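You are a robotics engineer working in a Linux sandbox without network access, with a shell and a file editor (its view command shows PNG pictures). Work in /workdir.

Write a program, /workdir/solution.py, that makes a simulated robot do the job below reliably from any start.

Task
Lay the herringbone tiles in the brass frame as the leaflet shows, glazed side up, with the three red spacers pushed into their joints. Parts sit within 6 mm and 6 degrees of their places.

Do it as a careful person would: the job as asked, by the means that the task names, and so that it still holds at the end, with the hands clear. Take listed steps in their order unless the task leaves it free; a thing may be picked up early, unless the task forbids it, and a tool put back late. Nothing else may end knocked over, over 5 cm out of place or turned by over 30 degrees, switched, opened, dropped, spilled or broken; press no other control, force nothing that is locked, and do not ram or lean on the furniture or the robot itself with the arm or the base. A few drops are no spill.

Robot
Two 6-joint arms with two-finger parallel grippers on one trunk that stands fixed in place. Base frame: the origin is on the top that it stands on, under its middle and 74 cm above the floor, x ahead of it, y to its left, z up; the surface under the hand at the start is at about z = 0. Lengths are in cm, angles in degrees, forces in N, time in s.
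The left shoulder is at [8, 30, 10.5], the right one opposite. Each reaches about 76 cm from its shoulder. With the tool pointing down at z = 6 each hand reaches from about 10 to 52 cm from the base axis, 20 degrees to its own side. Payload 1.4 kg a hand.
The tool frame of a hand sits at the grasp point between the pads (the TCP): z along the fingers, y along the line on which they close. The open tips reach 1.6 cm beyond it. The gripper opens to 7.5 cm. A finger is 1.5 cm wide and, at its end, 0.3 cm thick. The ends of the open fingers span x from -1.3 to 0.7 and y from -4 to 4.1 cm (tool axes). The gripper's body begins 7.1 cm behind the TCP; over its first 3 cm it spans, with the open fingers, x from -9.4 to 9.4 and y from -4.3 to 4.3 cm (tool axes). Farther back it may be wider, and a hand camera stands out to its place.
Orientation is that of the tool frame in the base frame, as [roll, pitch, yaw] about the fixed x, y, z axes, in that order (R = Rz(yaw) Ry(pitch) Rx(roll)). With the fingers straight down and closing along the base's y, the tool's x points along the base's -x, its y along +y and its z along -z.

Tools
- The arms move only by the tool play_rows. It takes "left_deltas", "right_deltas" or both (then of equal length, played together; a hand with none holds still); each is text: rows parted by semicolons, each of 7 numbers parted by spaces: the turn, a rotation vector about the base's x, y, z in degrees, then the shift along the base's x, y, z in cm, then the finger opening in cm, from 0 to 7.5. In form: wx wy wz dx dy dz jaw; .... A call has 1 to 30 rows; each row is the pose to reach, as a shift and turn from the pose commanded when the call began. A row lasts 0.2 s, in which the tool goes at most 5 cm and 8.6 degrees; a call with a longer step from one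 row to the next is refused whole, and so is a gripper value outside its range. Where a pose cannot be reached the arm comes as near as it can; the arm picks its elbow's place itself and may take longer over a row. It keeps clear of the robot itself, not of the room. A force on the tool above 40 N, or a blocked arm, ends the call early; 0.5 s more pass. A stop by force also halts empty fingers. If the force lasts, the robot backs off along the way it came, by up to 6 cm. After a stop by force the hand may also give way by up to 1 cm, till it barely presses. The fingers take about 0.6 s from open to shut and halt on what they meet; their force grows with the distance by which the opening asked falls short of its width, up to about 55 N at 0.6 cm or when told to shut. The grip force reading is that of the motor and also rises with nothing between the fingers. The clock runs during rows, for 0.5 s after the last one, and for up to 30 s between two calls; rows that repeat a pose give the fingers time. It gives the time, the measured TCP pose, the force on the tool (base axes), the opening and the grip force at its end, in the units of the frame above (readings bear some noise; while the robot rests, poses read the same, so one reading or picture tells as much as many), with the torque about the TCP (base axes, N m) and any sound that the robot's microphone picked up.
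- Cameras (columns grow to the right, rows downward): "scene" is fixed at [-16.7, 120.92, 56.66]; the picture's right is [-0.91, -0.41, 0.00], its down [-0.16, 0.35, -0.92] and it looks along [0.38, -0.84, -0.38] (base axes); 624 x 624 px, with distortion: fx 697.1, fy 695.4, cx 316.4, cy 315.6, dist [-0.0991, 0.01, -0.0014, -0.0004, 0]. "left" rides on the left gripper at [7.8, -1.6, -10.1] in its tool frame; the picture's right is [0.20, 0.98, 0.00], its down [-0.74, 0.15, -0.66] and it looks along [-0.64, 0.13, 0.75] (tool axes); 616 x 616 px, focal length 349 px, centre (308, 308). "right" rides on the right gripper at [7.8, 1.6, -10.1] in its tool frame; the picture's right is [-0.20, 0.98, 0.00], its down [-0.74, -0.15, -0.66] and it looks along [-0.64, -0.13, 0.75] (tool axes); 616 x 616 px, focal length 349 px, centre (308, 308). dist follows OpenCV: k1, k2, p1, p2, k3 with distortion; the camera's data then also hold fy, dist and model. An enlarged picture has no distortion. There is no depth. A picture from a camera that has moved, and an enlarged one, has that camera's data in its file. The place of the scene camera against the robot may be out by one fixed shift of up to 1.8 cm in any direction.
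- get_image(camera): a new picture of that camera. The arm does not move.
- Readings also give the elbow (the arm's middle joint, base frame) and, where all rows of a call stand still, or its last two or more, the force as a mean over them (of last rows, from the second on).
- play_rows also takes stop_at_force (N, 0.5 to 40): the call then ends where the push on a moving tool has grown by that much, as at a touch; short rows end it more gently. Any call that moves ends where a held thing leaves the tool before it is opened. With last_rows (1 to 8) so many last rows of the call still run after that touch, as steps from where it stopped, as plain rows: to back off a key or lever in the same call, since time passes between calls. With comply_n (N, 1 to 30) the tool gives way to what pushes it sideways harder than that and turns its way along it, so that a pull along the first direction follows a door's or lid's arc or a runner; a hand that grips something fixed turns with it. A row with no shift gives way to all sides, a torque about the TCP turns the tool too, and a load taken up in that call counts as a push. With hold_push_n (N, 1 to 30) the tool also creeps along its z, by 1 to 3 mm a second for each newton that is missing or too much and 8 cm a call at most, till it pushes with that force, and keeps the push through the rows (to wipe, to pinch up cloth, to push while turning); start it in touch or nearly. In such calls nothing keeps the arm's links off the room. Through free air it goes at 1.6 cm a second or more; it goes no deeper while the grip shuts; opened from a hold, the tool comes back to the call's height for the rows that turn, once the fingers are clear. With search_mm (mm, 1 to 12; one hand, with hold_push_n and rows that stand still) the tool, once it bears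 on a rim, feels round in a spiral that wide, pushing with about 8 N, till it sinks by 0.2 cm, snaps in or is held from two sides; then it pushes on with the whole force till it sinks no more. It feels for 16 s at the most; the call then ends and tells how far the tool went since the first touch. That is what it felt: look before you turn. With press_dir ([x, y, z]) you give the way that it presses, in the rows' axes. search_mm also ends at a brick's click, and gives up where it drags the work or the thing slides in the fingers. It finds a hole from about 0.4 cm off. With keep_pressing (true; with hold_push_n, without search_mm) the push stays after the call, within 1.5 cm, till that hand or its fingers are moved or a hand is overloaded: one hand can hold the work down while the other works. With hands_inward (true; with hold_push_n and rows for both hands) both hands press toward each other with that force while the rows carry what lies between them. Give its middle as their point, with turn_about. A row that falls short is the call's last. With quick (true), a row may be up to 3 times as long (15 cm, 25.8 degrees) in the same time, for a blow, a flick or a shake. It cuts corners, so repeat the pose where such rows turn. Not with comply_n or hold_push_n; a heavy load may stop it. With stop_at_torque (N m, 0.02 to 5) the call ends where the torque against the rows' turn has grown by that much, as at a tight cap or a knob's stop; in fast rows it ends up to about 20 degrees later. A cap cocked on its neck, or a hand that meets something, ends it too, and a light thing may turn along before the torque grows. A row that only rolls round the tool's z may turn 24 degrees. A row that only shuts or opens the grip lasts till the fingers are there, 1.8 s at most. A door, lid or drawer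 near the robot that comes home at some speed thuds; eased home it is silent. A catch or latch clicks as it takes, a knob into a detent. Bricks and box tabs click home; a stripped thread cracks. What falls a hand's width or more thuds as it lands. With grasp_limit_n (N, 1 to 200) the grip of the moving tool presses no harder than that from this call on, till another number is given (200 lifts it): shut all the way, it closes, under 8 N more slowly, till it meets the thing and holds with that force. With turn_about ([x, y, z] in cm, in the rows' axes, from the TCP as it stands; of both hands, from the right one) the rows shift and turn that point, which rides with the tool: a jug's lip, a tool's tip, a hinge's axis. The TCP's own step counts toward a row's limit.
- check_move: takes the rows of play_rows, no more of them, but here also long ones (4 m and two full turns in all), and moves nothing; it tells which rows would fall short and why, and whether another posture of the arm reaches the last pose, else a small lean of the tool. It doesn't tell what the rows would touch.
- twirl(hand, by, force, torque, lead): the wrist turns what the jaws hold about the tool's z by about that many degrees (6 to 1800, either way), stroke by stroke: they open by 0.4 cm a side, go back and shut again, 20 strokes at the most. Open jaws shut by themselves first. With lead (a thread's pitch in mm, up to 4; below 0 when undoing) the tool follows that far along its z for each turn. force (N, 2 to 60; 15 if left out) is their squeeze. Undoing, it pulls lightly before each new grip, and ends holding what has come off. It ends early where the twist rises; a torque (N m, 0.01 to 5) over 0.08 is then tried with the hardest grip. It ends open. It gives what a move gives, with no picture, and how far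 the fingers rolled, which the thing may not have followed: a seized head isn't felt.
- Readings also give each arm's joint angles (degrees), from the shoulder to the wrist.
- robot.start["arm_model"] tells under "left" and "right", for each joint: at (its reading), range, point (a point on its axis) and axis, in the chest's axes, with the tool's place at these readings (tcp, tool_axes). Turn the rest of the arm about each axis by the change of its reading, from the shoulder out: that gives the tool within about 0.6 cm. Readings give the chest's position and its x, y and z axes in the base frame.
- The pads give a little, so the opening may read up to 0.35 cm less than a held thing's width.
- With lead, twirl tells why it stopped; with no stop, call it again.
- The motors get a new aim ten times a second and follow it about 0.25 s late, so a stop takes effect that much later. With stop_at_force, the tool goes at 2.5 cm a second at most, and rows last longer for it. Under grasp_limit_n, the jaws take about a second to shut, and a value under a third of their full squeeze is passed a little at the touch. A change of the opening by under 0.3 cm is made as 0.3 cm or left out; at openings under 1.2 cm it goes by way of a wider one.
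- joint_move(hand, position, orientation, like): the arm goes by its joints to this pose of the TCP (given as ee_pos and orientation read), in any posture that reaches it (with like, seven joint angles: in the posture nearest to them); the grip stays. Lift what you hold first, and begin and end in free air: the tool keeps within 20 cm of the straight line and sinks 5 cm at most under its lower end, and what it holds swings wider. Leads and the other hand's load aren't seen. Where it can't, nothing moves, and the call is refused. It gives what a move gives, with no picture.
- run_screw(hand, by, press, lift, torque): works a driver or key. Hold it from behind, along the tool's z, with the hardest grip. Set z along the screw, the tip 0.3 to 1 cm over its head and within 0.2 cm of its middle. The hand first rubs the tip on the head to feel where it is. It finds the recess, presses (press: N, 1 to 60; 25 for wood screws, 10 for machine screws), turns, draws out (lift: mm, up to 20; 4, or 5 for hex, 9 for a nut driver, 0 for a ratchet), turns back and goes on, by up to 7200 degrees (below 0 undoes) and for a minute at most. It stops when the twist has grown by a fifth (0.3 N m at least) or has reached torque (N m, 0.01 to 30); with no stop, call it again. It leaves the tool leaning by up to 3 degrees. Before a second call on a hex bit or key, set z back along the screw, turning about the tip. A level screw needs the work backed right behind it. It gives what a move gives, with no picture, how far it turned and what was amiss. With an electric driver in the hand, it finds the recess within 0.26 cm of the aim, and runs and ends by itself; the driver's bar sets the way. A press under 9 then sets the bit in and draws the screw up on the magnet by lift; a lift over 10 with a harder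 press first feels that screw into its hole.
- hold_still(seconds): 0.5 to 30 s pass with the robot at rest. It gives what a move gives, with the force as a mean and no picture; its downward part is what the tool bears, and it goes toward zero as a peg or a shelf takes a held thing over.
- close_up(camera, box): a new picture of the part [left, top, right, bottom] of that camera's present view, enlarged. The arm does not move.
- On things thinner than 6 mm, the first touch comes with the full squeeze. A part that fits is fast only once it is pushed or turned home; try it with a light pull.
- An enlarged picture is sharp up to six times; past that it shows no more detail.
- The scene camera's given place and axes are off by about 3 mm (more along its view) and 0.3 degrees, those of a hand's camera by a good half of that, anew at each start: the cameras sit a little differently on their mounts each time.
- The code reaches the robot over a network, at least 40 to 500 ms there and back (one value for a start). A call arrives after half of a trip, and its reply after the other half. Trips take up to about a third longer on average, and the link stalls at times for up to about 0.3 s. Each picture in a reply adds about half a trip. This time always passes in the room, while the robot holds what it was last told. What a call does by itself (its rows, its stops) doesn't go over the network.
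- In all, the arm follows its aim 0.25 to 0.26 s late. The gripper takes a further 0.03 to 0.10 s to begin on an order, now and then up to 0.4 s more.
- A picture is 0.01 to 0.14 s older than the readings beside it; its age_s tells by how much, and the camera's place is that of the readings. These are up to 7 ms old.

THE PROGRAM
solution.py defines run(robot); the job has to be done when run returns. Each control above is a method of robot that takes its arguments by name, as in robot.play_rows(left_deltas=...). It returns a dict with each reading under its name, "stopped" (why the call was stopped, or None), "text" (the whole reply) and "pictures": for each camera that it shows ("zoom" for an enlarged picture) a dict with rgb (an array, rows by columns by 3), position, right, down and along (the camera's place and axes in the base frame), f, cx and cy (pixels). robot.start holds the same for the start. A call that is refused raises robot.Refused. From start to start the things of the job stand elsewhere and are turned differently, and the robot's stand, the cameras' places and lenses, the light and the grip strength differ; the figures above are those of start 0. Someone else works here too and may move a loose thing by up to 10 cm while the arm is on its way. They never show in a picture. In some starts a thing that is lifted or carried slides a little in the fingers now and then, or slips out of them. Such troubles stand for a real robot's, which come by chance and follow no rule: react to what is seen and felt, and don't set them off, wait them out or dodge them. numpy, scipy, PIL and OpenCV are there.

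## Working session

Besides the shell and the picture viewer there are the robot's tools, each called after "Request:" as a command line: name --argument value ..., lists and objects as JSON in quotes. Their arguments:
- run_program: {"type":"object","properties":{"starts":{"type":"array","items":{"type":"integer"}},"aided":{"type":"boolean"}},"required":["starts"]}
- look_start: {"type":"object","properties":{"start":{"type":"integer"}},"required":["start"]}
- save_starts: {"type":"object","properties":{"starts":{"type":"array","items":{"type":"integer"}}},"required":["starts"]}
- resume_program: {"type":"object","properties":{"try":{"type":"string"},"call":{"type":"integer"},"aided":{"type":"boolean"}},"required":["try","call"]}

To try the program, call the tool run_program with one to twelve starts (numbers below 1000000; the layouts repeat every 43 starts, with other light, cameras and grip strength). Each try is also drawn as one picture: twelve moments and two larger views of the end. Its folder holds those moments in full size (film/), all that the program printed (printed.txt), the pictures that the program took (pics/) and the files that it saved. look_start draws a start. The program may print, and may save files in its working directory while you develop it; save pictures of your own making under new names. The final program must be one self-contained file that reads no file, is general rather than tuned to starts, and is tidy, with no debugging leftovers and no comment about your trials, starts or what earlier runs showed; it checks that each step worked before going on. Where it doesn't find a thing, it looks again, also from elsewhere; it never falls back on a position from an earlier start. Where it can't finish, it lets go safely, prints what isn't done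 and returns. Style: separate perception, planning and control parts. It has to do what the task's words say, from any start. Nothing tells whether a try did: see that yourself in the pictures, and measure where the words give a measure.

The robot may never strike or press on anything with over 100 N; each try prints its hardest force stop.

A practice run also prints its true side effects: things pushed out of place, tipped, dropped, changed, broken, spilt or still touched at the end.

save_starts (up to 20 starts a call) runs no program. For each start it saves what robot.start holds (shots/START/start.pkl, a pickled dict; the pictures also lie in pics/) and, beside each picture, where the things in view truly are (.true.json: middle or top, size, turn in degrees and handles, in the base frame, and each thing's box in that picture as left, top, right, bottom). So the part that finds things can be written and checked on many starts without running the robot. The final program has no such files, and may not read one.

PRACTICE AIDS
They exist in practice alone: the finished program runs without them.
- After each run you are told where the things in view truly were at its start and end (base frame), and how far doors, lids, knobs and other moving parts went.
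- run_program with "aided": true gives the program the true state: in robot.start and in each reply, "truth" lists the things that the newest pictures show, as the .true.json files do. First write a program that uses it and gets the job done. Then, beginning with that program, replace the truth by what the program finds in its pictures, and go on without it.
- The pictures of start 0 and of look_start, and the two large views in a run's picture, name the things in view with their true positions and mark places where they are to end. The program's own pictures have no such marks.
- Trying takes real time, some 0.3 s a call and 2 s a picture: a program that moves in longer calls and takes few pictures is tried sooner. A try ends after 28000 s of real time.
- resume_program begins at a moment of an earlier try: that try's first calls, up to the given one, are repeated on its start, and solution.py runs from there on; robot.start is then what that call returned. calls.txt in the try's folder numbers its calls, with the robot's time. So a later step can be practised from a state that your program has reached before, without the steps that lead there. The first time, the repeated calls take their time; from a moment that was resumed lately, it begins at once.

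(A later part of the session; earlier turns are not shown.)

```bash
cd /workdir/dev; for s in 14 42 28 16 18 15; do echo == $s; grep -E "FETCH|drag|slid " ../runs/022_start$s/notes.txt | cut -c1-175 | head -24; done
```

```text
== 14
[133 p46] slid [ 0.78  0.01 -0.01] of [0.6 0.  0. ] turn 1.6107410436028005
[354 p93] slid [ 0.16  0.22 -0.  ] of [0.15 0.25 0.  ] turn -0.2611407303251667
[386 p98] FETCH long teal tile [14.48 34.45  1.11] [16.01 26.59  1.11] 3.2 -0.2195787831839957 [-0.06 -0.25 -0.97]
[394 p100] drag: down [-0.   -0.03 -0.12] [ 0.07 -0.08  0.02] [-0.1  -0.21 -0.12] [-0.7  1.3  2.7]
[395 p100] drag [-0.08 -1.5  -0.08] [-3.85  0.46  0.18] [-0.19 -1.63 -0.23] [-1.9  4.9  6.2] 3.14
[400 p101] slid [ 0.06 -0.66 -0.01] of [ 1.53 -7.85  0.  ] turn -1.531408024063765
[400 p101] FETCH long teal tile [14.54 33.78  1.1 ] [24.55 38.34  1.1 ] 2.0 -0.8531255327014153 [-0.  0. -1.]
[415 p105] slid [-0.    0.14 -0.  ] of [10.01  4.56  0.  ] turn -0.05207148968105457
[415 p105] FETCH long teal tile [14.54 33.93  1.1 ] [24.55 38.48  1.1 ] 2.0 -2.428938493697605 [ 0. -0. -1.]
[429 p109] slid [ 0.01 -0.04  0.  ] of [10.02  4.55  0.  ] turn -0.02903970366368469
[429 p109] FETCH long teal tile [14.55 33.89  1.1 ] [24.56 38.43  1.1 ] 2.0 -4.028215359240535 [-0. -0. -1.]
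[443 p113] slid [ 0.41 -0.05  0.  ] of [10.02  4.54  0.  ] turn -0.9448204303387939
[443 p113] FETCH long teal tile [14.96 33.84  1.1 ] [25.05 38.22  1.1 ] 6.6 -14.526735361941643 [ 0.11 -0.22 -0.97]
[449 p114] FETCH long teal tile [14.89 33.89  1.1 ] [24.98 38.27  1.1 ] 6.6 -13.584671307742802 [ 0.11 -0.22 -0.97]
[460 p116] drag: down [-1.55 -1.   -1.26] [-2.3   3.78  0.03] [-1.92 -1.2  -1.6 ] [ 3.8  2.8 18.6]
[462 p116] FETCH long teal tile [14.86 33.88  1.1 ] [24.95 38.26  1.1 ] 2.0 -8.543689951488432 [ 0.  0. -1.]
[477 p120] slid [-0.01  0.04  0.  ] of [10.09  4.39  0.  ] turn -0.5087691937096537
[486 p121] FETCH long teal tile [14.87 33.87  1.1 ] [24.98 38.21  1.1 ] 6.6 -14.368909116988778 [ 0.11 -0.22 -0.97]
[498 p123] drag: down [-1.63 -1.1  -1.24] [-2.61  3.61 -0.08] [-2.01 -1.3  -1.56] [ 2.4  1.5 16.4]
[500 p123] FETCH long teal tile [14.87 33.89  1.1 ] [19.34 33.37  1.1 ] 3.2 -14.292741153456245 [-0.26  0.   -0.97]
[517 p126] drag: down [ 0.1  -0.02 -0.18] [-0.01 -0.02 -0.09] [-0.02 -0.05 -0.76] [ 3.3 -1.  10.4]
[518 p126] drag [ 1.96  0.07 -0.29] [-0.   -4.68  0.9 ] [ 1.89  0.03 -0.82] [-3.4  2.4  5.7] 3.17
[527 p128] slid [ 0.29 -0.16 -0.  ] of [ 4.47 -0.52  0.  ] turn -0.365284389926785
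[633 p156] slid [ 0.28 -0.03 -0.01] of [ 0.26 -0.14  0.  ] turn -0.24221514549353174
== 42
[73 p28] FETCH square teal tile [61.08  3.98  1.1 ] [54.78  8.91  1.1 ] 6.6 -4.62146058275526 [ 0.64  0.01 -0.77]
[85 p30] drag: down [ 0.01 -0.02  0.01] [ 0.09 -0.03 -0.14] [-0.02 -0.35  0.5 ] [-0.4  1.  -1.3]
[86 p30] drag: shut 4.72
[87 p30] drag [-0.07  0.   -0.  ] [ 0.11  0.38 -0.02] [-0.08 -0.37  0.47] [ 1.9 -2.3  0.7] 4.72
[88 p30] drag [ 0.03  0.   -0.01] [-0.08 -0.13 -0.21] [-0.05 -0.36  0.46] [ 3.9 -3.1 -0.7] 4.72
[89 p30] drag [ 0.05 -0.03 -0.03] [-0.07 -0.23 -0.18] [-0.01 -0.38  0.43] [ 1.9 -2.1  0.3] 4.72
[94 p31] slid [-6.02  4.61  0.  ] of [-6.3   4.93  0.  ] turn -6.576503395217067
[233 p61] FETCH square teal tile [63.19 -5.27  1.1 ] [56.33  3.33  1.1 ] 6.6 -2.2823196337804603 [ 0.46  0.5  -0.73]
[243 p63] drag: down [-0.11  0.03 -0.18] [0.   0.07 0.  ] [ 0.03  0.07 -0.27] [4.2 1.2 1. ]
[244 p63] drag: shut 4.72
[245 p63] drag [-0.21 -0.03  0.22] [ 0.06 -0.07  0.13] [-0.08  0.05  0.32] [2.9 0.6 0.6] 4.72
[246 p63] drag [0.16 0.05 0.19] [ 0.19 -0.27 -0.35] [0.08 0.1  0.51] [ 1.8  1.1 -0.9] 4.72
[247 p63] drag [0.15 0.04 0.17] [ 0.27 -0.24  0.11] [0.22 0.13 0.68] [ 3.3  2.  -0.1] 4.72
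[248 p63] drag [0.04 0.04 0.04] [-0.11  0.03 -0.06] [0.23 0.15 0.61] [ 8.3  4.4 -1. ] 4.72
[253 p64] slid [-6.88  8.39 -0.  ] of [-6.86  8.6   0.  ] turn -5.7286116283277835
== 28
[111 p34] FETCH square teal tile [66.5  26.28  1.1 ] [64.11 25.56  1.1 ] 6.6 1.6189609729546244 [ 0.63 -0.11 -0.77]
[121 p36] drag: down [0.06 0.01 0.12] [-0.14 -0.36  0.17] [ 0.08 -0.1  -0.18] [1.  0.3 1.2]
[122 p36] drag: shut 4.74
[123 p36] drag [-0.35  0.04  0.04] [ 0.06  0.34 -0.22] [-0.37 -0.02 -0.15] [9.9 1.  1.9] 4.74
[127 p37] slid [-2.18 -0.69  0.  ] of [-2.39 -0.72  0.  ] turn 16.635094252295808
[670 p134] FETCH long white tile [ 54.17 -45.31   1.1 ] [ 43.2  -46.03   1.1 ] 3.2 -11.704594713866985 [ 0.54  0.06 -0.84]
[678 p136] drag: down [ 0.06 -0.01  0.09] [-0.12 -0.34 -0.07] [-0.04 -0.12 -0.38] [-2.3 -0.2 -0.3]
[679 p136] drag [-0.58 -0.03  0.05] [ 0.08  1.   -0.14] [-0.62 -0.14 -0.29] [ 8.3 -2.8  1.4] 3.18
[680 p136] drag [-0.18  0.01 -0.03] [-0.16  0.2   0.03] [-0.71 -0.1  -0.28] [-0.4  0.9  0.5] 3.18
[681 p136] drag [-0.08 -0.02 -0.09] [0.23 0.07 0.01] [-0.64 -0.1  -0.3 ] [ 5.3 -1.5  2.1] 3.18
[682 p136] drag [-0.08  0.04 -0.12] [ 0.2   0.08 -0.08] [-0.62 -0.05 -0.38] [ 1.7 -0.4  1.1] 3.18
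[695 p139] slid [-8.42 -1.81  0.  ] of [-10.98  -0.72   0.  ] turn 32.81396556353123
[769 p162] slid [ 0.19  0.08 -0.05] of [0.15 0.1  0.  ] turn -0.14755727930793228
[807 p177] slid [ 0.18  0.05 -0.05] of [0.23 0.12 0.  ] turn 0.05529699224614859
[807 p177] FETCH long teal tile [62.93 15.47  1.09] [66.91 13.38  1.09] 3.2 -0.6228753222280874 [ 0.62 -0.16 -0.77]
[815 p179] drag: down [ 0.08 -0.05 -0.02] [-0.03  0.04  0.06] [-0.03 -0.23 -0.22] [ 1.8 -0.7  0.8]
[816 p179] drag [-0.01 -0.   -0.26] [0.06 0.51 0.1 ] [-0.04 -0.23 -0.46] [-3.4  0.4 -0.4] 3.25
[817 p179] drag [-0.23  0.14 -0.34] [-0.01  0.4  -0.27] [-0.26 -0.08 -0.8 ] [-4.2  1.   0.7] 3.25
[822 p180] slid [ 2.11 -1.93  0.01] of [ 3.98 -2.1   0.  ] turn -24.270601211862157
[822 p180] FETCH long teal tile [65.05 13.54  1.1 ] [67.04 12.04  1.1 ] 3.2 2.2932508591606195 [ 0.62 -0.17 -0.77]
[832 p182] drag: down [ 0.04 -0.04  0.23] [ 0.01 -0.13 -0.03] [-0.02 -0.08  0.09] [-1.   1.  -0.2]
[833 p182] drag [-0.18 -0.12 -0.7 ] [0.17 0.52 0.01] [-0.2 -0.2 -0.6] [-10.9   3.3  -0.1] 3.18
[838 p183] slid [ 0.66 -0.92  0.  ] of [ 1.99 -1.51  0.  ] turn -9.429156750325369
[838 p183] FETCH long teal tile [65.71 12.62  1.1 ] [60.46 22.29  1.1 ] 2.0 5.18567998516863 [ 0.79 -0.23 -0.57]
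== 16
[956 p241] slid [-0.01 -0.06 -0.01] of [-0.03 -0.54  0.  ] turn 0.015467300487969737
[992 p256] slid [-0.12 -0.02 -0.02] of [-0.2  -0.09  0.  ] turn 0.2243660475580569
[1028 p271] slid [ 0.04 -0.54 -0.04] of [-0.01 -0.43  0.  ] turn 2.7658988322109153
[1064 p286] slid [-0.03  0.05 -0.01] of [-0.05  0.07  0.  ] turn -0.06898235349132165
[1101 p301] slid [-0.01 -0.   -0.  ] of [-0.03  0.04  0.  ] turn 0.11433146476996114
[1120 p307] slid [ 0.01 -0.05 -0.04] of [-0.25 -0.04  0.  ] turn 0.09293145507685097
[1157 p322] slid [-0.01  0.05 -0.02] of [-0.01  0.05  0.  ] turn -0.03472316189149893
[1181 p331] slid [-0.24 -0.08 -0.01] of [-0.29 -0.08  0.  ] turn -0.13497748034879464
[1231 p344] slid [ 0.01  0.1  -0.23] of [-0.04  0.53  0.  ] turn -0.585950332371354
[1247 p348] slid [ 0.03  0.11 -0.21] of [-0.04  0.45  0.  ] turn -1.1871912230287052
[1262 p352] slid [ 0.1  -0.12 -0.57] of [-0.07  0.46  0.  ] turn -3.5071881107079435
== 18
== 15
[155 p50] slid [-0.21  0.37 -0.01] of [-0.03  0.31  0.  ] turn -1.3876640598462586
```

```bash
cd /workdir; ls; wc -l src/*; ls runs | tail -8
```

```text
cases
dev
pics
runs
shots
solution.py
src
src_v13
src_v14
src_v15
src_v16
src_v17
src_v18
start0
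    42 src/p0_head.py
   308 src/p1_geometry.py
   552 src/p2_pictures.py
   239 src/p3_shapes.py
    85 src/p4_belief.py
   403 src/p5_world.py
   174 src/p6_clearance.py
   471 src/p7_transfers.py
   226 src/p8_control.py
   300 src/p9_hands.py
   367 src/pa_job.py
  3167 total
020_start42
021_start15
022_start14
022_start15
022_start16
022_start18
022_start28
022_start42
```

```bash
cd /workdir; cat src/p0_head.py src/p1_geometry.py src/p6_clearance.py
```

```text
"""Lays the herringbone panel with a two-armed robot.

Parts: geometry and the robot's model, perception, planning, control, and the job itself.
Lengths are in cm and angles in degrees, in the robot's base frame unless stated otherwise.
"""
import itertools
from collections import Counter, namedtuple
from contextlib import suppress
from copy import copy
from functools import cached_property, lru_cache

import cv2
import numpy as np
from scipy.ndimage import map_coordinates
from scipy.optimize import least_squares, linprog
from scipy.spatial.transform import Rotation

# ======================================================================================
# The things of the job
# ======================================================================================

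TILE_WIDTH, TILE_LENGTH, TILE_THICK, JOINT = 4.8, 9.9, 1.1, 0.3
PITCH = TILE_WIDTH + JOINT
BOARD_HALF, BOARD_TOP = 12.83, 1.3
RIM_INNER, RIM_OUTER, RIM_TOP = 10.35, 10.9, 2.18
LAID_TOP = BOARD_TOP + TILE_THICK
ARROW = np.array([11.6, 0.0, BOARD_TOP])

# The leaflet's pattern in the order of its steps. The frame's x points to the red arrow;
# rows count from the arrow's side and columns from the left, in cells.
Slot = namedtuple("Slot", "step colour long row column yaw")
SLOTS = [
    Slot(2, "teal", False, 0.5, 0.5, 0), Slot(2, "white", False, 0.5, 2.5, 0),
    Slot(2, "teal", False, 0.5, 3.5, 0), Slot(2, "white", True, 1.0, 1.5, 0),
    Slot(3, "teal", True, 1.5, 3.0, 90), Slot(3, "white", True, 2.0, 0.5, 0),
    Slot(4, "teal", True, 2.5, 2.0, 90), Slot(4, "white", True, 3.0, 3.5, 0),
    Slot(5, "teal", True, 3.5, 1.0, 90), Slot(5, "white", False, 3.5, 2.5, 0),
]
# The joints that take a spacer; yaw is the way in which the stem of its T points.
Junction = namedtuple("Junction", "row column yaw")
JUNCTIONS = [Junction(1, 1, 90), Junction(2, 2, 0), Junction(3, 3, 90)]

# ======================================================================================
# Geometry
# ======================================================================================

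UP = np.array([0.0, 0.0, 1.0])
DOWN = np.diag([-1.0, 1.0, -1.0])


def rotation(vector):
    """The rotation matrix of a rotation vector in degrees."""
    return Rotation.from_rotvec(np.radians(vector)).as_matrix()


def rotation_vector(matrix):
    return np.degrees(Rotation.from_matrix(matrix).as_rotvec())


def about_x(angle):
    return rotation(np.multiply.outer(angle, [1.0, 0.0, 0.0]))


def about_y(angle):
    return rotation(np.multiply.outer(angle, [0.0, 1.0, 0.0]))


def about_z(angle):
    return rotation(np.multiply.outer(angle, UP))


def unit(vector):
    return vector / np.maximum(np.linalg.norm(vector, axis=-1, keepdims=True), 1e-9)


def norm(vector):
    return np.linalg.norm(vector, axis=-1)


def wrap(angle, period=360.0):
    return (angle + period / 2) % period - period / 2


def heading(vector):
    return np.degrees(np.arctan2(vector[..., 1], vector[..., 0]))


def angle_between(a, b):
    return np.degrees(np.arccos(np.clip((unit(a) * unit(b)).sum(-1), -1, 1)))


def grid(*axes):
    """All combinations of the given values, one to a row."""
    return np.stack(np.meshgrid(*axes, indexing="ij"), -1).reshape(-1, len(axes)).astype(float)


class Pose:
    """A rigid placement, or an array of them: position p and rotation R."""

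    def __init__(self, p=(0.0, 0.0, 0.0), R=np.eye(3)):
        self.p, self.R = np.array(p, float), np.array(R, float)
        if self.p.shape[:-1] != self.R.shape[:-2]:
            shape = np.broadcast_shapes(self.p.shape[:-1], self.R.shape[:-2])
            self.p = np.broadcast_to(self.p, shape + (3,))
            self.R = np.broadcast_to(self.R, shape + (3, 3))

    def __matmul__(self, other):
        return Pose(self.p + (self.R @ other.p[..., None])[..., 0], self.R @ other.R)

    def __getitem__(self, index):
        return Pose(self.p[index], self.R[index])

    def __len__(self):
        return len(self.p)

    @staticmethod
    def stack(poses):
        return Pose([pose.p for pose in poses], [pose.R for pose in poses])

    @property
    def inverse(self):
        back = np.swapaxes(self.R, -1, -2)
        return Pose(-(back @ self.p[..., None])[..., 0], back)

    @property
    def yaw(self):
        return heading(self.R[..., :, 0])

    @property
    def tilt(self):
        return np.degrees(np.arccos(np.clip(self.R[..., 2, 2], -1, 1)))

    def apply(self, points):
        """Points of this frame in the outer one; an array of poses gives a set for each."""
        points = np.asarray(points, float)
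        if self.p.ndim == 1:
            return points @ self.R.T + self.p
        return points @ np.swapaxes(self.R, -1, -2) + self.p[..., None, :]

    def local(self, points):
        return (np.asarray(points, float) - self.p) @ self.R

    def shifted(self, shift):
        return Pose(self.p + shift, self.R)

    def raised(self, height):
        return self.shifted(UP * height)

    def nudged(self, step):
        """Shifted by step[:3] and turned about its own origin by step[3:], in the outer axes."""
        return Pose(self.p + step[:3], rotation(step[3:]) @ self.R)

    def step_to(self, other):
        return np.r_[other.p - self.p, rotation_vector(other.R @ self.R.T)]


def flat_pose(x, y, z, yaw):
    return Pose(np.stack(np.broadcast_arrays(x, y, z), -1), about_z(yaw))


def cell_pose(row, column, z, yaw):
    """A place of the pattern, in the frame's axes."""
    return flat_pose((2 - row) * PITCH, (2 - column) * PITCH, z, yaw)


class Box:
    def __init__(self, pose, half):
        self.pose, self.half = pose, np.array(half, float)

    @property
    def corners(self):
        return self.pose.apply(grid([-1, 1], [-1, 1], [-1, 1]) * self.half)

    def distance(self, points):
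        """Signed distance of points from the box."""
        over = np.abs(self.pose.local(points)) - self.half
        return norm(np.maximum(over, 0)) + np.minimum(over.max(-1), 0)

    def crossing(self, eye, points):
        """The share of the way from the eye to each point at which the box is met, or infinity."""
        start = self.pose.local(eye)
        ray = self.pose.local(points) - start
        ray = np.where(np.abs(ray) < 1e-9, 1e-9, ray)
        a, b = (-self.half - start) / ray, (self.half - start) / ray
        enter, leave = np.minimum(a, b).max(-1), np.maximum(a, b).min(-1)
        return np.where((enter < leave) & (leave > 0), enter, np.inf)

    def hides(self, eye, points):
        """Which points lie behind the box as seen from the eye."""
        return self.crossing(eye, points) < 1


def heights(boxes, places):
    """How high the table, with some low boxes on it, is at each place."""
    below, tallest = places * [1, 1, 0], 6.0
    shares = [box.crossing(below + UP * tallest, below) for box in boxes]
    return tallest * (1 - np.min(shares + [np.ones(below.shape[:-1])], 0))


# ======================================================================================
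# The robot's model
# ======================================================================================

SIGN = {"left": 1, "right": -1}
OTHER = {"left": "right", "right": "left"}
JOINT_LOW = np.array([-148.0, -88.0, 32.0, -88.0, 2.0, -118.0])
JOINT_HIGH = np.array([168.0, 118.0, 175.0, 88.0, 178.0, 118.0])
UPPER_ARM, FOREARM, FOREARM_RISE, WRIST_LINK = 26.4, 24.5, 6.0, 7.4
WRIST_TO_TCP = np.array([4.4, 0.0, 16.625])
TIP = 1.6
WIDE_OPEN = 7.5
# Cross-sections of a finger in the tool's axes: z, least x, greatest x, thickness.
FINGER = np.array([(TIP, -0.45, 0.65, 0.25), (0.0, -1.4, 0.7, 0.55), (-2.0, -3.2, 0.75, 1.25),
                   (-4.0, -7.0, 0.85, 2.15), (-6.6, -9.2, 0.9, 2.25)])


def shoulder(side):
    return np.array([6.0, 30.0 * SIGN[side], 10.5])


def arm_frames(side, q):
    """The frames of turret, upper arm, forearm, wrist link, wrist and tool at joint angles q."""
    s, q = -SIGN[side], np.asarray(q, float)
    turret = Pose(shoulder(side), about_z(s * q[..., 0]))
    upper = turret @ Pose([2.0, 0, 0], about_y(q[..., 1]))
    fore = upper @ Pose([0, 0, UPPER_ARM], about_y(q[..., 2] - 90))
    link = fore @ Pose([FOREARM, 0, FOREARM_RISE], about_y(q[..., 3]))
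    wrist = link @ Pose([WRIST_LINK, 0, 0], about_z(s * (90 - q[..., 4])) @ about_x(s * q[..., 5]))
    tool = wrist @ Pose(R=about_y(90.0)) @ Pose(WRIST_TO_TCP)
    return turret, upper, fore, link, wrist, tool


def tool_pose(side, q):
    return arm_frames(side, q)[-1]


def joint_angles(side, pose):
    """The joint angles that give a tool pose; out of reach they lie beyond the joints' ends."""
    s = -SIGN[side]
    wrist = pose.p - pose.R @ WRIST_TO_TCP - shoulder(side)
    azimuth = heading(wrist)
    axes = about_z(-azimuth) @ pose.R
    y, z = axes[..., 1], axes[..., 2]
    pitch = np.arctan2(z[..., 0], z[..., 2]) % (2 * np.pi) - np.pi / 2
    swing = np.arcsin(np.clip(z[..., 1], -1, 1))
    sin, cos = np.sin(pitch), np.cos(pitch)
    roll = np.arctan2(sin * y[..., 0] + cos * y[..., 2],
                      np.cos(swing) * y[..., 1] - np.sin(swing) * (cos * y[..., 0] - sin * y[..., 2]))
    out = norm(wrist[..., :2]) - 2.0 - WRIST_LINK * cos
    high = wrist[..., 2] + WRIST_LINK * sin
    span, fore = np.hypot(out, high), np.hypot(FOREARM, FOREARM_RISE)
    inner = np.arccos(np.clip((UPPER_ARM ** 2 + fore ** 2 - span ** 2) / (2 * UPPER_ARM * fore), -1, 1))
    lift = np.arccos(np.clip((UPPER_ARM ** 2 + span ** 2 - fore ** 2) / (2 * UPPER_ARM * span), -1, 1))
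    q2 = np.degrees(np.arctan2(out, high) - lift)
    q3 = 180 - np.degrees(inner - np.arctan2(FOREARM_RISE, FOREARM))
    return np.stack([s * azimuth, q2, q3, np.degrees(pitch) - q2 - q3 + 90,
                     90 - s * np.degrees(swing), s * np.degrees(roll)], -1)


def joint_margin(q):
    """How far the joints are from their ends; negative where a pose is out of reach."""
    return np.minimum(q - JOINT_LOW, JOINT_HIGH - q).min(-1)


def hand_turn(yaw, lean=0.0):
    """Fingers down, the camera looking towards yaw; a positive lean points the fingers that way."""
    return about_z(yaw) @ about_y(-np.asarray(lean, float)) @ DOWN


def polar_pose(side, azimuth, radius, z, yaw, lean):
    """A tool pose about the arm's own axis; angles count outwards, the yaw from the azimuth."""
    s = SIGN[side]
    return Pose(shoulder(side) * [1, 1, 0] + about_z(s * azimuth) @ [radius, 0, z],
                hand_turn(s * (azimuth + yaw), lean))


def nominal_mount(side):
    """The hand camera's pose in the tool's axes, as built."""
    s = SIGN[side]
    along, right = unit(np.array([-0.643, 0.133 * s, 0.754])), np.array([0.203 * s, 0.979, 0.0])
    down = unit(np.cross(along, right))
    return Pose([7.8, -1.62 * s, -10.07], np.stack([np.cross(down, along), down, along], 1))


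def gripper_hulls(gap):
    """Corner points of convex pieces that make up the gripper, in the tool's axes."""
    hulls = []
    for s in (1, -1):
        rings = [grid([x0, x1], [s * gap / 2, s * (gap / 2 + thick)], [z]) for z, x0, x1, thick in FINGER]
        hulls += [np.vstack(pair) for pair in zip(rings, rings[1:])]
    return hulls + [grid([-9.4, 1.0], [-3.9, 3.9], [-6.5, -8.3]), grid([-8, -1], [-3.2, 3.2], [-8, -14])]


def arm_balls(side, q):
    """Centres and radii of balls that cover an arm from its turret to the gripper's motor."""
    turret, upper, fore, link, wrist, _ = arm_frames(side, q)
    parts = [(turret, [[0, 0, -6], [1, 0, -1]], 6.1),
             (upper, np.linspace([0, 0, 4], [0, 0, UPPER_ARM], 6), 4.2),
             (fore, np.linspace([4, 0, FOREARM_RISE], [FOREARM, 0, FOREARM_RISE], 6), 3.8),
             (link, [[3.5, 0, 3], [WRIST_LINK, 0, 6]], 4.2),
             (wrist, [[0, 0, 0], [3.5, 0, 0], [7, 0, 0]], 3.5)]
    centres = np.concatenate([frame.apply(points) for frame, points, _ in parts], axis=-2)
    return centres, np.concatenate([np.full(len(points), radius) for _, points, radius in parts])


class Calibration:
    """How an arm's true tool pose follows from the readings of its joints.

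    The values are the joints' offsets, the sag of three joints under the hand's weight,
    a misplacement of the hand on the wrist, and a shift and a tilt of the arm's foot.
    """
    SPREAD = np.r_[1.5, 1.5, 1.5, 3.0, 3.0, 3.5, [1.2] * 3, [0.3] * 3, [0.5] * 3, [0.2] * 3, 0.8, 1.2]

    def __init__(self, side, values=None):
        self.side = side
        self.values = np.zeros(len(self.SPREAD)) if values is None else values

    def bend(self, q):
        upper = np.radians(q[..., 1])
        fore = np.radians(q[..., 1] + q[..., 2] - 90 - 14)
        hand = np.radians(q[..., 1] + q[..., 2] + q[..., 3] - 90)
        lever4 = 14 * np.cos(hand)
        lever3 = lever4 + 25 * np.cos(fore)
        levers = np.stack([lever3 + UPPER_ARM * np.sin(upper), lever3, lever4], -1) / 30
        bend = np.broadcast_to(self.values[:6], q.shape).copy()
        bend[..., 1:4] += self.values[6:9] * levers
        return bend

    @property
    def hand(self):
        return Pose().nudged(self.values[9:15])

    @property
    def foot(self):
        place = Pose(shoulder(self.side) * [1, 1, 0])
        return place.nudged(np.r_[self.values[15:], 0]) @ place.inverse

    def true_pose(self, q):
        return self.foot @ tool_pose(self.side, q + self.bend(q)) @ self.hand

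    def angles_for(self, pose):
        q = joint_angles(self.side, self.foot.inverse @ pose @ self.hand.inverse)
        return q - self.bend(q - self.bend(q))

    def jacobian(self, q):
        pose = self.true_pose(q)
        return np.stack([pose.step_to(Calibration(self.side, self.values + step).true_pose(q)) / 0.01
                         for step in np.eye(len(self.values)) * 0.01], 1)



# ======================================================================================
# Planning: keeping clear, ways and viewpoints
# ======================================================================================

# The trunk's round foot, its mount, the mast and the head; then each arm's plate and base.
ROBOT_BOXES = (
    [Box(flat_pose(-0.5, 0, 2.3, yaw), (5.2, 2.15, 2.3)) for yaw in (0.0, 45.0, 90.0, 135.0)]
    + [Box(Pose([-0.5, 0, 5.5]), (3.8, 3.6, 5.5)), Box(Pose([-6.2, 0, 24], about_y(-24.0)), (2.5, 2.3, 17.0)),
       Box(Pose([-12, 0, 52]), (10, 6, 14))]
    + [Box(Pose([5.3, 30.0 * sign, half[2]]), half)
       for sign in SIGN.values() for half in ((4.0, 10.2, 0.4), (4.3, 4.2, 3.0))])
LEAST_JOINT_MARGIN = 2.5
HOVER = 4.5
# Azimuth, radius, height, yaw and lean of a parked hand.
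PARK = (60, 11, 15, 25, 10)


def park_angles(side):
    return joint_angles(side, polar_pose(side, *PARK))


@lru_cache
def gripper_probes(side, gap):
    """Points on the gripper and its camera, in the tool's axes, and the room that each needs."""
    points = []
    for z in (TIP, 1.3, 1.0, 0.6, 0.1, -0.6, -1.4, -2.4, -3.6, -5.0, -6.6):
        low, high, thick = (np.interp(-z, -FINGER[:, 0], FINGER[:, k]) for k in (1, 2, 3))
        sides = [gap / 2 + thick] + [gap / 2] * (z > -1)
        points.append(grid(np.linspace(low, high, 4 if z > -3 else 6), sides + [-y for y in sides], [z]))
    points.append(grid(np.linspace(-9.4, 1.2, 6), np.linspace(-4.3, 4.3, 5), [-7.1, -10.1]))
    points.append(nominal_mount(side).apply(grid([-2.1, 0, 2.1], [-2.1, 0, 2.1], [0, -2.4])))
    points = np.vstack(points)
    return points, np.interp(-points[:, 2], [-1.0, 0, 3, 7], [0.12, 0.15, 0.4, 0.7])


def arm_boxes(side, q):
    """Boxes for an arm, from its turret to its gripper."""
    return ([Box(Pose(centre), [0.8 * radius] * 3) for centre, radius in zip(*arm_balls(side, q))]
            + [Box(tool_pose(side, q) @ Pose([0.3, 0, -6.0]), (10.5, 5.0, 8.0))])


class Room:
    """The free space for one arm; the other one counts as parked unless its angles are given."""

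    def __init__(self, side, world, without=(), other_angles=None):
        self.side, self.calibration = side, world.belief.calibration[side]
        self.boxes = world.obstacles(without) + ROBOT_BOXES
        self.failures = [pose for name, pose in world.failures if name == side]
        self.other_arm = arm_boxes(OTHER[side], park_angles(OTHER[side]) if other_angles is None else other_angles)

    def margin(self, poses):
        return joint_margin(self.calibration.angles_for(poses))

    def bad_record(self, poses):
        """A cost for tool poses like those from which a step has failed before."""
        return sum(3.0 * (norm(poses.p - failed.p) < 2) * (np.abs(poses.R - failed.R).max((-1, -2)) < 0.25)
                   for failed in self.failures)

    def clearance(self, poses, gap, load=None):
        """The room to spare, at each of an array of tool poses; negative where something touches."""
        probes, needs = gripper_probes(self.side, gap)
        centres, radii = arm_balls(self.side, self.calibration.angles_for(poses))
        hand = poses.apply(probes)
        folded = (norm(hand[:, -80:, None] - centres[:, None, :8]) - radii[:8]).min((1, 2))
        points = np.concatenate([hand, centres[:, 4:]] + ([] if load is None else [poses.apply(load)]), 1)
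        needs = np.r_[needs, radii[4:] + 0.5, np.zeros(points.shape[1] - len(needs) - len(radii) + 4)]
        spare = np.minimum((points[..., 2] - needs).min(1), folded + 0.5)
        low, high = (points - needs[:, None]).min(1), (points + needs[:, None]).max(1)
        for box in self.boxes + self.other_arm:
            corners = box.corners
            near = ((low < corners.max(0) + 3) & (high > corners.min(0) - 3)).all(1)
            if near.any():
                spare[near] = np.minimum(spare[near], (box.distance(points[near]) - needs).min(1))
        return np.minimum(spare, 3.0)

    def column_clearance(self, pose, gap):
        """The room to spare on the way straight down to a pose."""
        return self.clearance(pose.shifted(UP * np.array([[0], [0.7], [1.5], [3], [HOVER]])), gap).min()

    def route(self, start, goal, gap, load=None):
        """Joint readings along a clear way from a posture to a tool pose, or None.

        The way keeps well clear of everything, save near its ends if these are in tight places.
        """
        end = self.calibration.angles_for(goal)
        ends = self.calibration.true_pose(np.array([start, end]))
        tight = self.clearance(ends, gap, load) - 0.15
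        if joint_margin(end) < 0.5 or tight[1] < -0.45:
            return None
        best = (-np.inf, None)
        for stops in self.detours(start, end):
            way = np.vstack([sweep(self.side, a, b) for a, b in zip(stops, stops[1:])])
            poses = self.calibration.true_pose(way)
            spare = self.clearance(poses, gap, load)
            wanted = (tight + 0.15 * norm(poses.p[:, None] - ends.p)).min(1)
            surplus = (spare - np.minimum(wanted, 1.2)).min()
            if surplus >= 0:
                return way
            if surplus > best[0] and (spare > np.minimum(wanted - 0.15, 0)).all():
                best = (surplus, way)
        return best[1]

    def detours(self, start, end):
        def lifted(q, height):
            higher = joint_angles(self.side, tool_pose(self.side, q).raised(height))
            return np.clip(higher, JOINT_LOW + 1, JOINT_HIGH - 1)

        def tucked(q, radius=24):
            return np.r_[q[0], folded(radius, 16, 10), q[5]]

        def folded(radius, height, lean):
            angles = joint_angles(self.side, polar_pose(self.side, 0, radius, height, 0, lean))
            return np.clip(angles, JOINT_LOW + 1, JOINT_HIGH - 1)[1:5]

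        yield [start, end]
        for first, last in ((3, 0), (0, 3), (3, 3), (7, 7)):
            yield [start, lifted(start, first), lifted(end, last), end]
        for height, radius in ((0, 24), (3, 24), (3, 32), (3, 17)):
            up, over = lifted(start, height), lifted(end, height)
            yield [start, up, tucked(start, radius), over, end]
            yield [start, up, tucked(end, radius), over, end]
            yield [start, up, tucked(start, radius), tucked(end, radius), over, end]
        middle = (start + end) / 2
        for radius, height, lean, turn in grid([24, 32, 16, 40], [12, 20], [0, 25], [0, -25, 25]):
            between = np.r_[min(middle[0] + turn, JOINT_HIGH[0]), folded(radius, height, lean), middle[5]]
            yield [start, lifted(start, 2), between, lifted(end, 2), end]


def sweep(side, start, end):
    """Postures between two, in which the tool's height and reach change evenly."""
    first, last = tool_pose(side, start), tool_pose(side, end)
    count = int(max(np.abs(end - start).max() / 3, norm(last.p - first.p) / 1.5)) + 1
    share = np.linspace(0, 1, count + 1)[1:, None]
    plain = start + share * (end - start)
    turret = about_z(-SIGN[side] * np.r_[start[0], plain[:, 0]])
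    a, b = (first.p - shoulder(side)) @ turret[0], (last.p - shoulder(side)) @ turret[-1]
    places = shoulder(side) + (turret[1:] @ (a + share * (b - a))[..., None])[..., 0]
    even = joint_angles(side, Pose(places, tool_pose(side, plain).R))
    return even if joint_margin(even).min() > 0.5 and np.abs(even - plain).max() < 40 else plain


@lru_cache
def open_view(side):
    """A hand's camera in the tool's axes, and where its picture shows past the open fingers."""
    camera, mask = Camera(nominal_mount(side), 35.0, (31, 31)), np.zeros((62, 62), np.uint8)
    for hull in gripper_hulls(WIDE_OPEN):
        fill_hull(mask, camera, hull)
    mask[[0, 1, -2, -1]], mask[:, [0, 1, -2, -1]] = 1, 1
    return camera, (mask == 0).astype(np.uint8)


def viewpoints(rooms, points, avoid=(), favourite=None):
    """Arms and tool poses, best first, from which points show; avoid lists camera places tried."""
    middle, options = points.mean(0), []
    for side, room in rooms.items():
        ahead, z, yaw, lean = grid([-22, -14, -8, -3, 1, 4, 7], [6.5, 10, 14], np.arange(-105, 106, 35), [0, 15, 30]).T
        turned = heading(middle - shoulder(side)) + yaw
        places = middle + about_z(turned)[:, :, 0] * ahead[:, None] + UP * (z + 0.1 * lean)[:, None]
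        poses = Pose(places, hand_turn(turned, lean))
        camera, shown = open_view(side)
        pixels, depth = camera.project(poses.inverse.apply(points))
        eyes = (poses @ camera.pose).p
        cost = (norm(eyes - middle) / 10 + np.maximum(angle_between(eyes - middle, UP) - 30, 0) / 14 + np.abs(yaw) / 200
                + 4 * (1 - (sample(shown, pixels, 0) * (depth > 3)).mean(1)) + 0.8 * (side != favourite)
                + room.bad_record(poses)
                + sum(3 * np.exp(-(angle_between(eyes - middle, eye - middle) / 25) ** 2) for eye in avoid))
        options += [(cost[k], side, poses[k], eyes[k]) for k in np.flatnonzero(room.margin(poses) > 5)]
    for _, side, pose, eye in sorted(options, key=lambda option: option[0]):
        room = rooms[side]
        boxes = room.boxes + room.other_arm + arm_boxes(side, room.calibration.angles_for(pose))[:8]
        if room.clearance(Pose.stack([pose]), WIDE_OPEN)[0] > 1.5 and not any(
                box.hides(eye, points).mean() > 0.3 for box in boxes if box.corners[:, 2].max() > 4):
            yield side, pose
```

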